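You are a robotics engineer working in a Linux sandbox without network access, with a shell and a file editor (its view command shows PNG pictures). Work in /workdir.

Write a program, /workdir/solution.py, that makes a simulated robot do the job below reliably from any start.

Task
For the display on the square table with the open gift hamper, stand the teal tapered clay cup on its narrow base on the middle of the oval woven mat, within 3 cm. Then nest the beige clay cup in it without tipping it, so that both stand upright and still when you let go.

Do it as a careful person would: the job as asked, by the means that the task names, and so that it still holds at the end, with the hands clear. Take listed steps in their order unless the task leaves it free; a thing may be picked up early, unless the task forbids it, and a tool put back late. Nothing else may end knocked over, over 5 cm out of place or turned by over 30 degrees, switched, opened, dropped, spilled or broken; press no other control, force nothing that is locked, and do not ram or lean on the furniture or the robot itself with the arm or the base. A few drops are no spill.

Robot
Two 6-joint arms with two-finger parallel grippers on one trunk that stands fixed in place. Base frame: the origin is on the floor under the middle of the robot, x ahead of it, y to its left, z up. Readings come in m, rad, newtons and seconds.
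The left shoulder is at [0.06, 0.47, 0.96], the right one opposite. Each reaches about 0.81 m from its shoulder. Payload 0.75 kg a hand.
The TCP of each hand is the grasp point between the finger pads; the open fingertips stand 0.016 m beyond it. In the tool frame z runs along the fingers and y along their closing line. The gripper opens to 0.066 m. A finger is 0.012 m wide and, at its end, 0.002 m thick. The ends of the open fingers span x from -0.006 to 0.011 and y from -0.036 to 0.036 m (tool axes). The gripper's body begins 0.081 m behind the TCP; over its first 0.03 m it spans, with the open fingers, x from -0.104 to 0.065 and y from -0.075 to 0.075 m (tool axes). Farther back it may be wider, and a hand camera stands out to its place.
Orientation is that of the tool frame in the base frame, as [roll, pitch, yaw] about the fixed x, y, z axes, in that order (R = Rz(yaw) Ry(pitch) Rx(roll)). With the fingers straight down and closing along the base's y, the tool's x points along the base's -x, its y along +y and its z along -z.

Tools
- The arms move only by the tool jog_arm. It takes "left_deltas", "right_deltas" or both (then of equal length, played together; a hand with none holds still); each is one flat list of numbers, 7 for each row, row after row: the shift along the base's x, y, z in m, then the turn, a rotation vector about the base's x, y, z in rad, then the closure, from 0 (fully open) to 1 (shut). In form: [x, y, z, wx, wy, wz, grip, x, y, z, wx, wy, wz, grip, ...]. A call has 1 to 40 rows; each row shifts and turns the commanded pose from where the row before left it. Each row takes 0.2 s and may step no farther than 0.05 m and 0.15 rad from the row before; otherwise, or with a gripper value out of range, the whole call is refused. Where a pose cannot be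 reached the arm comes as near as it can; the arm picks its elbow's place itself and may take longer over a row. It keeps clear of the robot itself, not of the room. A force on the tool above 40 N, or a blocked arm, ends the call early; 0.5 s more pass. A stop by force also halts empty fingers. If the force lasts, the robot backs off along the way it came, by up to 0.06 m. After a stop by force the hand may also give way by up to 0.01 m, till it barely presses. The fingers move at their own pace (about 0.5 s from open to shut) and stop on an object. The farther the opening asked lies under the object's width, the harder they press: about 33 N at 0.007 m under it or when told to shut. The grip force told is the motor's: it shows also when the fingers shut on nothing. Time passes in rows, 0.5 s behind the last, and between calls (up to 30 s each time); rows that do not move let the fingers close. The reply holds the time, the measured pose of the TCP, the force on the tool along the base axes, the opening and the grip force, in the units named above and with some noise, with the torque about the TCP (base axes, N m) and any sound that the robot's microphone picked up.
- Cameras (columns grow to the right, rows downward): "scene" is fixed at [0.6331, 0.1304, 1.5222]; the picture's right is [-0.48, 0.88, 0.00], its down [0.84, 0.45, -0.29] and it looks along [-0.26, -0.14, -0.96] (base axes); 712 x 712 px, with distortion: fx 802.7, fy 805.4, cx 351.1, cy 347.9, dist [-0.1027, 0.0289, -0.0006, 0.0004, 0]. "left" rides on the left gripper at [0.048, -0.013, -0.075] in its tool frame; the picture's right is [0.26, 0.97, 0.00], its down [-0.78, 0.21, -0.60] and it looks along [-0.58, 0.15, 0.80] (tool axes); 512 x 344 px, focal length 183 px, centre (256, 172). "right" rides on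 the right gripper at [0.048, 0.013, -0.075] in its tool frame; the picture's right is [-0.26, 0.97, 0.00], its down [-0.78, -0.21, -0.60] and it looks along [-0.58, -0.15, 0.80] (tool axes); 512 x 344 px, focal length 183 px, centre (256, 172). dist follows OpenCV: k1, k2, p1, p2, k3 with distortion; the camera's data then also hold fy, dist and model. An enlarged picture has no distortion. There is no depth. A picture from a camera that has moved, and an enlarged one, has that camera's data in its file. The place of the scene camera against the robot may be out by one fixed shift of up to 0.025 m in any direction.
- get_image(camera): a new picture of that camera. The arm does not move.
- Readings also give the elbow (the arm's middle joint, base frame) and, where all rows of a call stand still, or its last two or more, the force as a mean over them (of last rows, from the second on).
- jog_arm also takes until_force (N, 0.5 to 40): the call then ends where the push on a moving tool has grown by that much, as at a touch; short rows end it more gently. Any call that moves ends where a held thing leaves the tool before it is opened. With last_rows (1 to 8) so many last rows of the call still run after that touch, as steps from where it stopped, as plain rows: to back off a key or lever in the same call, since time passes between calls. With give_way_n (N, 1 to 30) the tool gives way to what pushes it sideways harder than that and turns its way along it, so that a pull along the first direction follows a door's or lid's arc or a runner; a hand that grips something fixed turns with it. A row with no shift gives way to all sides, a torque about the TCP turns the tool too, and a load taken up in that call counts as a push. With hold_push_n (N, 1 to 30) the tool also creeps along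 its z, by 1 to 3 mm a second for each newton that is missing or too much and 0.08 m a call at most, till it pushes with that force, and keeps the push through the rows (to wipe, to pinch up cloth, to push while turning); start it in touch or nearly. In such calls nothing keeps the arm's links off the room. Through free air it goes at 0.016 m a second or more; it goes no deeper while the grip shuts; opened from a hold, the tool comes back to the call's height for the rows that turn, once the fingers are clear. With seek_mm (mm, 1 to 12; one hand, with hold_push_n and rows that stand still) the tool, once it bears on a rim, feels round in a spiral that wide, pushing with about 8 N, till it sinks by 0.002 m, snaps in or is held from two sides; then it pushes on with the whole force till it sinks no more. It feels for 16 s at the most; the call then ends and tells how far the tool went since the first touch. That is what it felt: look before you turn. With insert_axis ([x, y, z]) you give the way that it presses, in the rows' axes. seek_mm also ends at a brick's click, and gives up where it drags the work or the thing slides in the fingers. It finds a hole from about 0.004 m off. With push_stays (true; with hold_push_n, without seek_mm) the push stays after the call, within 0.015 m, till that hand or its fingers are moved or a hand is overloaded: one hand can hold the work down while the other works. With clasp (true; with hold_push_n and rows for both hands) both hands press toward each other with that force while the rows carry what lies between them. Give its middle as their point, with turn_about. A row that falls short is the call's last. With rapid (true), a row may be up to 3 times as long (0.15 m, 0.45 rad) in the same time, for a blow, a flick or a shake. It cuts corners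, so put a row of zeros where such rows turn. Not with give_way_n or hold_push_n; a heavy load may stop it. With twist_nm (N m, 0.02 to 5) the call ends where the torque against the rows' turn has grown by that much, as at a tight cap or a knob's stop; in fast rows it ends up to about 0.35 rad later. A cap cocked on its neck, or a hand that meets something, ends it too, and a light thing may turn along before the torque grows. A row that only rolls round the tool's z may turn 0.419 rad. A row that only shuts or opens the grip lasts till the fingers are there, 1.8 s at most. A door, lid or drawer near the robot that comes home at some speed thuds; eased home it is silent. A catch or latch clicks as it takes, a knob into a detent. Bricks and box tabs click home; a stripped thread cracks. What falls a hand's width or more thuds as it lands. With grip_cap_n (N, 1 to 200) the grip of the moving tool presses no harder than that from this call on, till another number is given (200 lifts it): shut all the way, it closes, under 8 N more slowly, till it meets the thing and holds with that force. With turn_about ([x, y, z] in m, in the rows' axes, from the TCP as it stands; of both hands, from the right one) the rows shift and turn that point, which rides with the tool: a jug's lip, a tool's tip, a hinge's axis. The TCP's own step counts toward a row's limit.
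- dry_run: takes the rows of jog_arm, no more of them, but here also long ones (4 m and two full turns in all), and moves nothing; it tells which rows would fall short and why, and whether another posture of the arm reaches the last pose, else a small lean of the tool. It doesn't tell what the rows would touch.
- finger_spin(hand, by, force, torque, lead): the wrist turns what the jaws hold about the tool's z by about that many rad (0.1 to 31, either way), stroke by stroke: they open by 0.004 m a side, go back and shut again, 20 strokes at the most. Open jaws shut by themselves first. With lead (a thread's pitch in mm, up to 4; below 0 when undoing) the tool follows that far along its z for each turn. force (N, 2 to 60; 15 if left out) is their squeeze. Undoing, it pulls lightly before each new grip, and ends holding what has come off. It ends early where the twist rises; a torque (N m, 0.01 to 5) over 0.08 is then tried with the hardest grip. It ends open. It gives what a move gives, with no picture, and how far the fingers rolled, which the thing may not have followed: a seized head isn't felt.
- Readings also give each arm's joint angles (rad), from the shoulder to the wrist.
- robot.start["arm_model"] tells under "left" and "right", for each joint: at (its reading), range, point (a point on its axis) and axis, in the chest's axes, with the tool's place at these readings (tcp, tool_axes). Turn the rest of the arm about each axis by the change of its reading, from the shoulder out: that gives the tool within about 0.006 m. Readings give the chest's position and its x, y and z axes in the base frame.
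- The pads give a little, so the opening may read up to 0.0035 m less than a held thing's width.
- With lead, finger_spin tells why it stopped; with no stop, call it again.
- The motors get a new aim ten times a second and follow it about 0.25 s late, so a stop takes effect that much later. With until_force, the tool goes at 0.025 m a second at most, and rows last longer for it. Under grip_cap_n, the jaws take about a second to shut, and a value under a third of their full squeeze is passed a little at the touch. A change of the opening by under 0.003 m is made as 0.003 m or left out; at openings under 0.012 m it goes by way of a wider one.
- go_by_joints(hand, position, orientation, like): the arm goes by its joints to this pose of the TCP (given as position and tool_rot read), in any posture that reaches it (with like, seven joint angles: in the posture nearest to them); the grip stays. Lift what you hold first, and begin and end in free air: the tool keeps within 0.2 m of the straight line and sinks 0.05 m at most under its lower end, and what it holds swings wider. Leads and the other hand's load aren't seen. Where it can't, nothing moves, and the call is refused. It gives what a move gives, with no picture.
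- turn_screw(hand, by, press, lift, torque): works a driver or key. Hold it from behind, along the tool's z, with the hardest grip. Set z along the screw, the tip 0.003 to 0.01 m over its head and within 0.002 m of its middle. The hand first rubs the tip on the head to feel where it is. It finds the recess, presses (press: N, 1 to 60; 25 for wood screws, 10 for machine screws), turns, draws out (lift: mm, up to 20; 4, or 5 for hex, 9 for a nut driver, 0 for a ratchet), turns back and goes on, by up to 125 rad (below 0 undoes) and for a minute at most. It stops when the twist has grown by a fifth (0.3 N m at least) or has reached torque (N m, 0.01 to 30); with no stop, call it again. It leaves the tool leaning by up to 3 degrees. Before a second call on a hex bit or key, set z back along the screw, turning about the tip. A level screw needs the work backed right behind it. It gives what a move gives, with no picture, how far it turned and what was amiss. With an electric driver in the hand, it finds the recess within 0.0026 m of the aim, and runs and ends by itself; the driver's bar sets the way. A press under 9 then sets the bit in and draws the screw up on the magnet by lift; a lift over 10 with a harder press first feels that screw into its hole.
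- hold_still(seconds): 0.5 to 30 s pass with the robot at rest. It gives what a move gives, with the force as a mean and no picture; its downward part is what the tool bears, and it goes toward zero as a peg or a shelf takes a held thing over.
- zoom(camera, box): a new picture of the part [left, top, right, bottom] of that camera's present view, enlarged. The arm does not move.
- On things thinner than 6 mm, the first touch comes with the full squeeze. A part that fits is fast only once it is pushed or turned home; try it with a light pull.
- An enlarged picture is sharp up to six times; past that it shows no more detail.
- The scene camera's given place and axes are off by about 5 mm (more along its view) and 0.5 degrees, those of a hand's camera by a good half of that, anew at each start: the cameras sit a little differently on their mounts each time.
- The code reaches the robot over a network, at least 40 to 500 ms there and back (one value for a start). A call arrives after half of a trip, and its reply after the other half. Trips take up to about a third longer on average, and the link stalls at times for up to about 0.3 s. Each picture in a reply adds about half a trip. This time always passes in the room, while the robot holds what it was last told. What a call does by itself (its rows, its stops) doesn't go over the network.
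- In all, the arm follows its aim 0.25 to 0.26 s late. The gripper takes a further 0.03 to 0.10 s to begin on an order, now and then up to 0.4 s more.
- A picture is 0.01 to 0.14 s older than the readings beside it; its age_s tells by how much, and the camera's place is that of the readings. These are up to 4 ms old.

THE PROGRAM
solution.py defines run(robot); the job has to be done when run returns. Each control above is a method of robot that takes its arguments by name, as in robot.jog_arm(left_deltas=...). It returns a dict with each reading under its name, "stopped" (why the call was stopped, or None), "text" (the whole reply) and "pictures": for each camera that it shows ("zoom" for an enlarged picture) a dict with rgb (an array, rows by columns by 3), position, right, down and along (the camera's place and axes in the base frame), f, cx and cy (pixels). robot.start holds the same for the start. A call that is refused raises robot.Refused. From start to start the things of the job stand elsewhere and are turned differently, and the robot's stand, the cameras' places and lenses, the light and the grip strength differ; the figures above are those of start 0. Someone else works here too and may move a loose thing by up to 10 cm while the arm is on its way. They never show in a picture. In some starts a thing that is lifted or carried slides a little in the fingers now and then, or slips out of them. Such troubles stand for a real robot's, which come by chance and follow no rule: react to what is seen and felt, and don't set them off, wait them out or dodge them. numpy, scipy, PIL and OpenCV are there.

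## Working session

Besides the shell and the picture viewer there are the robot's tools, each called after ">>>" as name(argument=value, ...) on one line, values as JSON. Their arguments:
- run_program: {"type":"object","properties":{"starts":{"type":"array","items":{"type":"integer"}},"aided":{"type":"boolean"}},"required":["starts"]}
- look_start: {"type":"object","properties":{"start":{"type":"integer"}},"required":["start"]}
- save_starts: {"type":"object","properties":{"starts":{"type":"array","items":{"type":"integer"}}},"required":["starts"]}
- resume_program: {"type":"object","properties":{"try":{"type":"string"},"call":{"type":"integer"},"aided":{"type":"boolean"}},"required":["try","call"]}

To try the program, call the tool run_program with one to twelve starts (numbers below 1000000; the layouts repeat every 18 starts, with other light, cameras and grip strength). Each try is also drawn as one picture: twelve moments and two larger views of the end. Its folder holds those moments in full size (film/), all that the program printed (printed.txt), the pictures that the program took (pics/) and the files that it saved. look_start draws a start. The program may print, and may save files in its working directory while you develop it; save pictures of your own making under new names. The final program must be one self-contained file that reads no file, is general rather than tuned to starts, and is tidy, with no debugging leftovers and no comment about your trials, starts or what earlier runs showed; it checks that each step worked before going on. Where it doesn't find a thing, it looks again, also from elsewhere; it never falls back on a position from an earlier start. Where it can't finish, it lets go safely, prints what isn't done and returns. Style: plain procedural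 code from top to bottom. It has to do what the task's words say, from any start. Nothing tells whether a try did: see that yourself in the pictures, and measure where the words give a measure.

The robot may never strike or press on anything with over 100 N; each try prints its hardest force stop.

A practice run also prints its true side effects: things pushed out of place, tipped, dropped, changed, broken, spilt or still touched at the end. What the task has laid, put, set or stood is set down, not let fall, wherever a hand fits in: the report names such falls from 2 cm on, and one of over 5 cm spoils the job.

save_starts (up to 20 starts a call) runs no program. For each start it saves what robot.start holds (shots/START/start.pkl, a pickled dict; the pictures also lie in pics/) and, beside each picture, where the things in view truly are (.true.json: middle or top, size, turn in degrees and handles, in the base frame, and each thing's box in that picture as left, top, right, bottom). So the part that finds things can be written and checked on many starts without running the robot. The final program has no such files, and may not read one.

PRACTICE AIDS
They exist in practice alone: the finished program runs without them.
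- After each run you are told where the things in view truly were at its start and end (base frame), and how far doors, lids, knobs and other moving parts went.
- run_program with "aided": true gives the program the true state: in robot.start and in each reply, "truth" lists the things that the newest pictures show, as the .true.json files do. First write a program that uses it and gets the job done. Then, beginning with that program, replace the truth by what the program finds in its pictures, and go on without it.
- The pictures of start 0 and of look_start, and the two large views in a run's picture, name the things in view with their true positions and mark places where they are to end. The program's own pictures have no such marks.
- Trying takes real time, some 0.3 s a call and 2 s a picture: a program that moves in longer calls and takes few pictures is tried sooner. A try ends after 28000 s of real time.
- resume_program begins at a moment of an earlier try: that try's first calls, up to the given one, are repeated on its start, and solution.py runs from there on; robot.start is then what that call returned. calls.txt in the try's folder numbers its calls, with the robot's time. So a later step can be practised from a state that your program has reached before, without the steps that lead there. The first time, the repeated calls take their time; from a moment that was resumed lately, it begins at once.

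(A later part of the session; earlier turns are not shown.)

View /workdir/view/z.png

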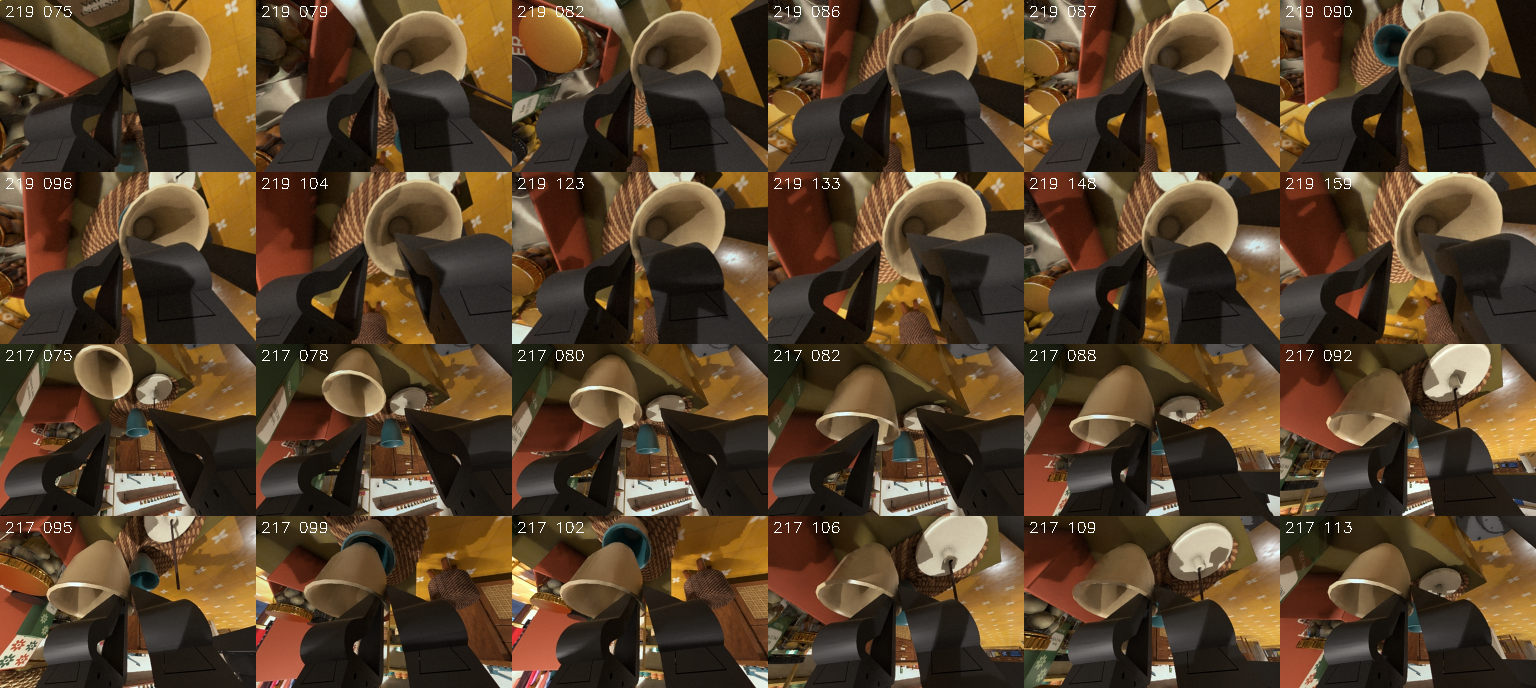

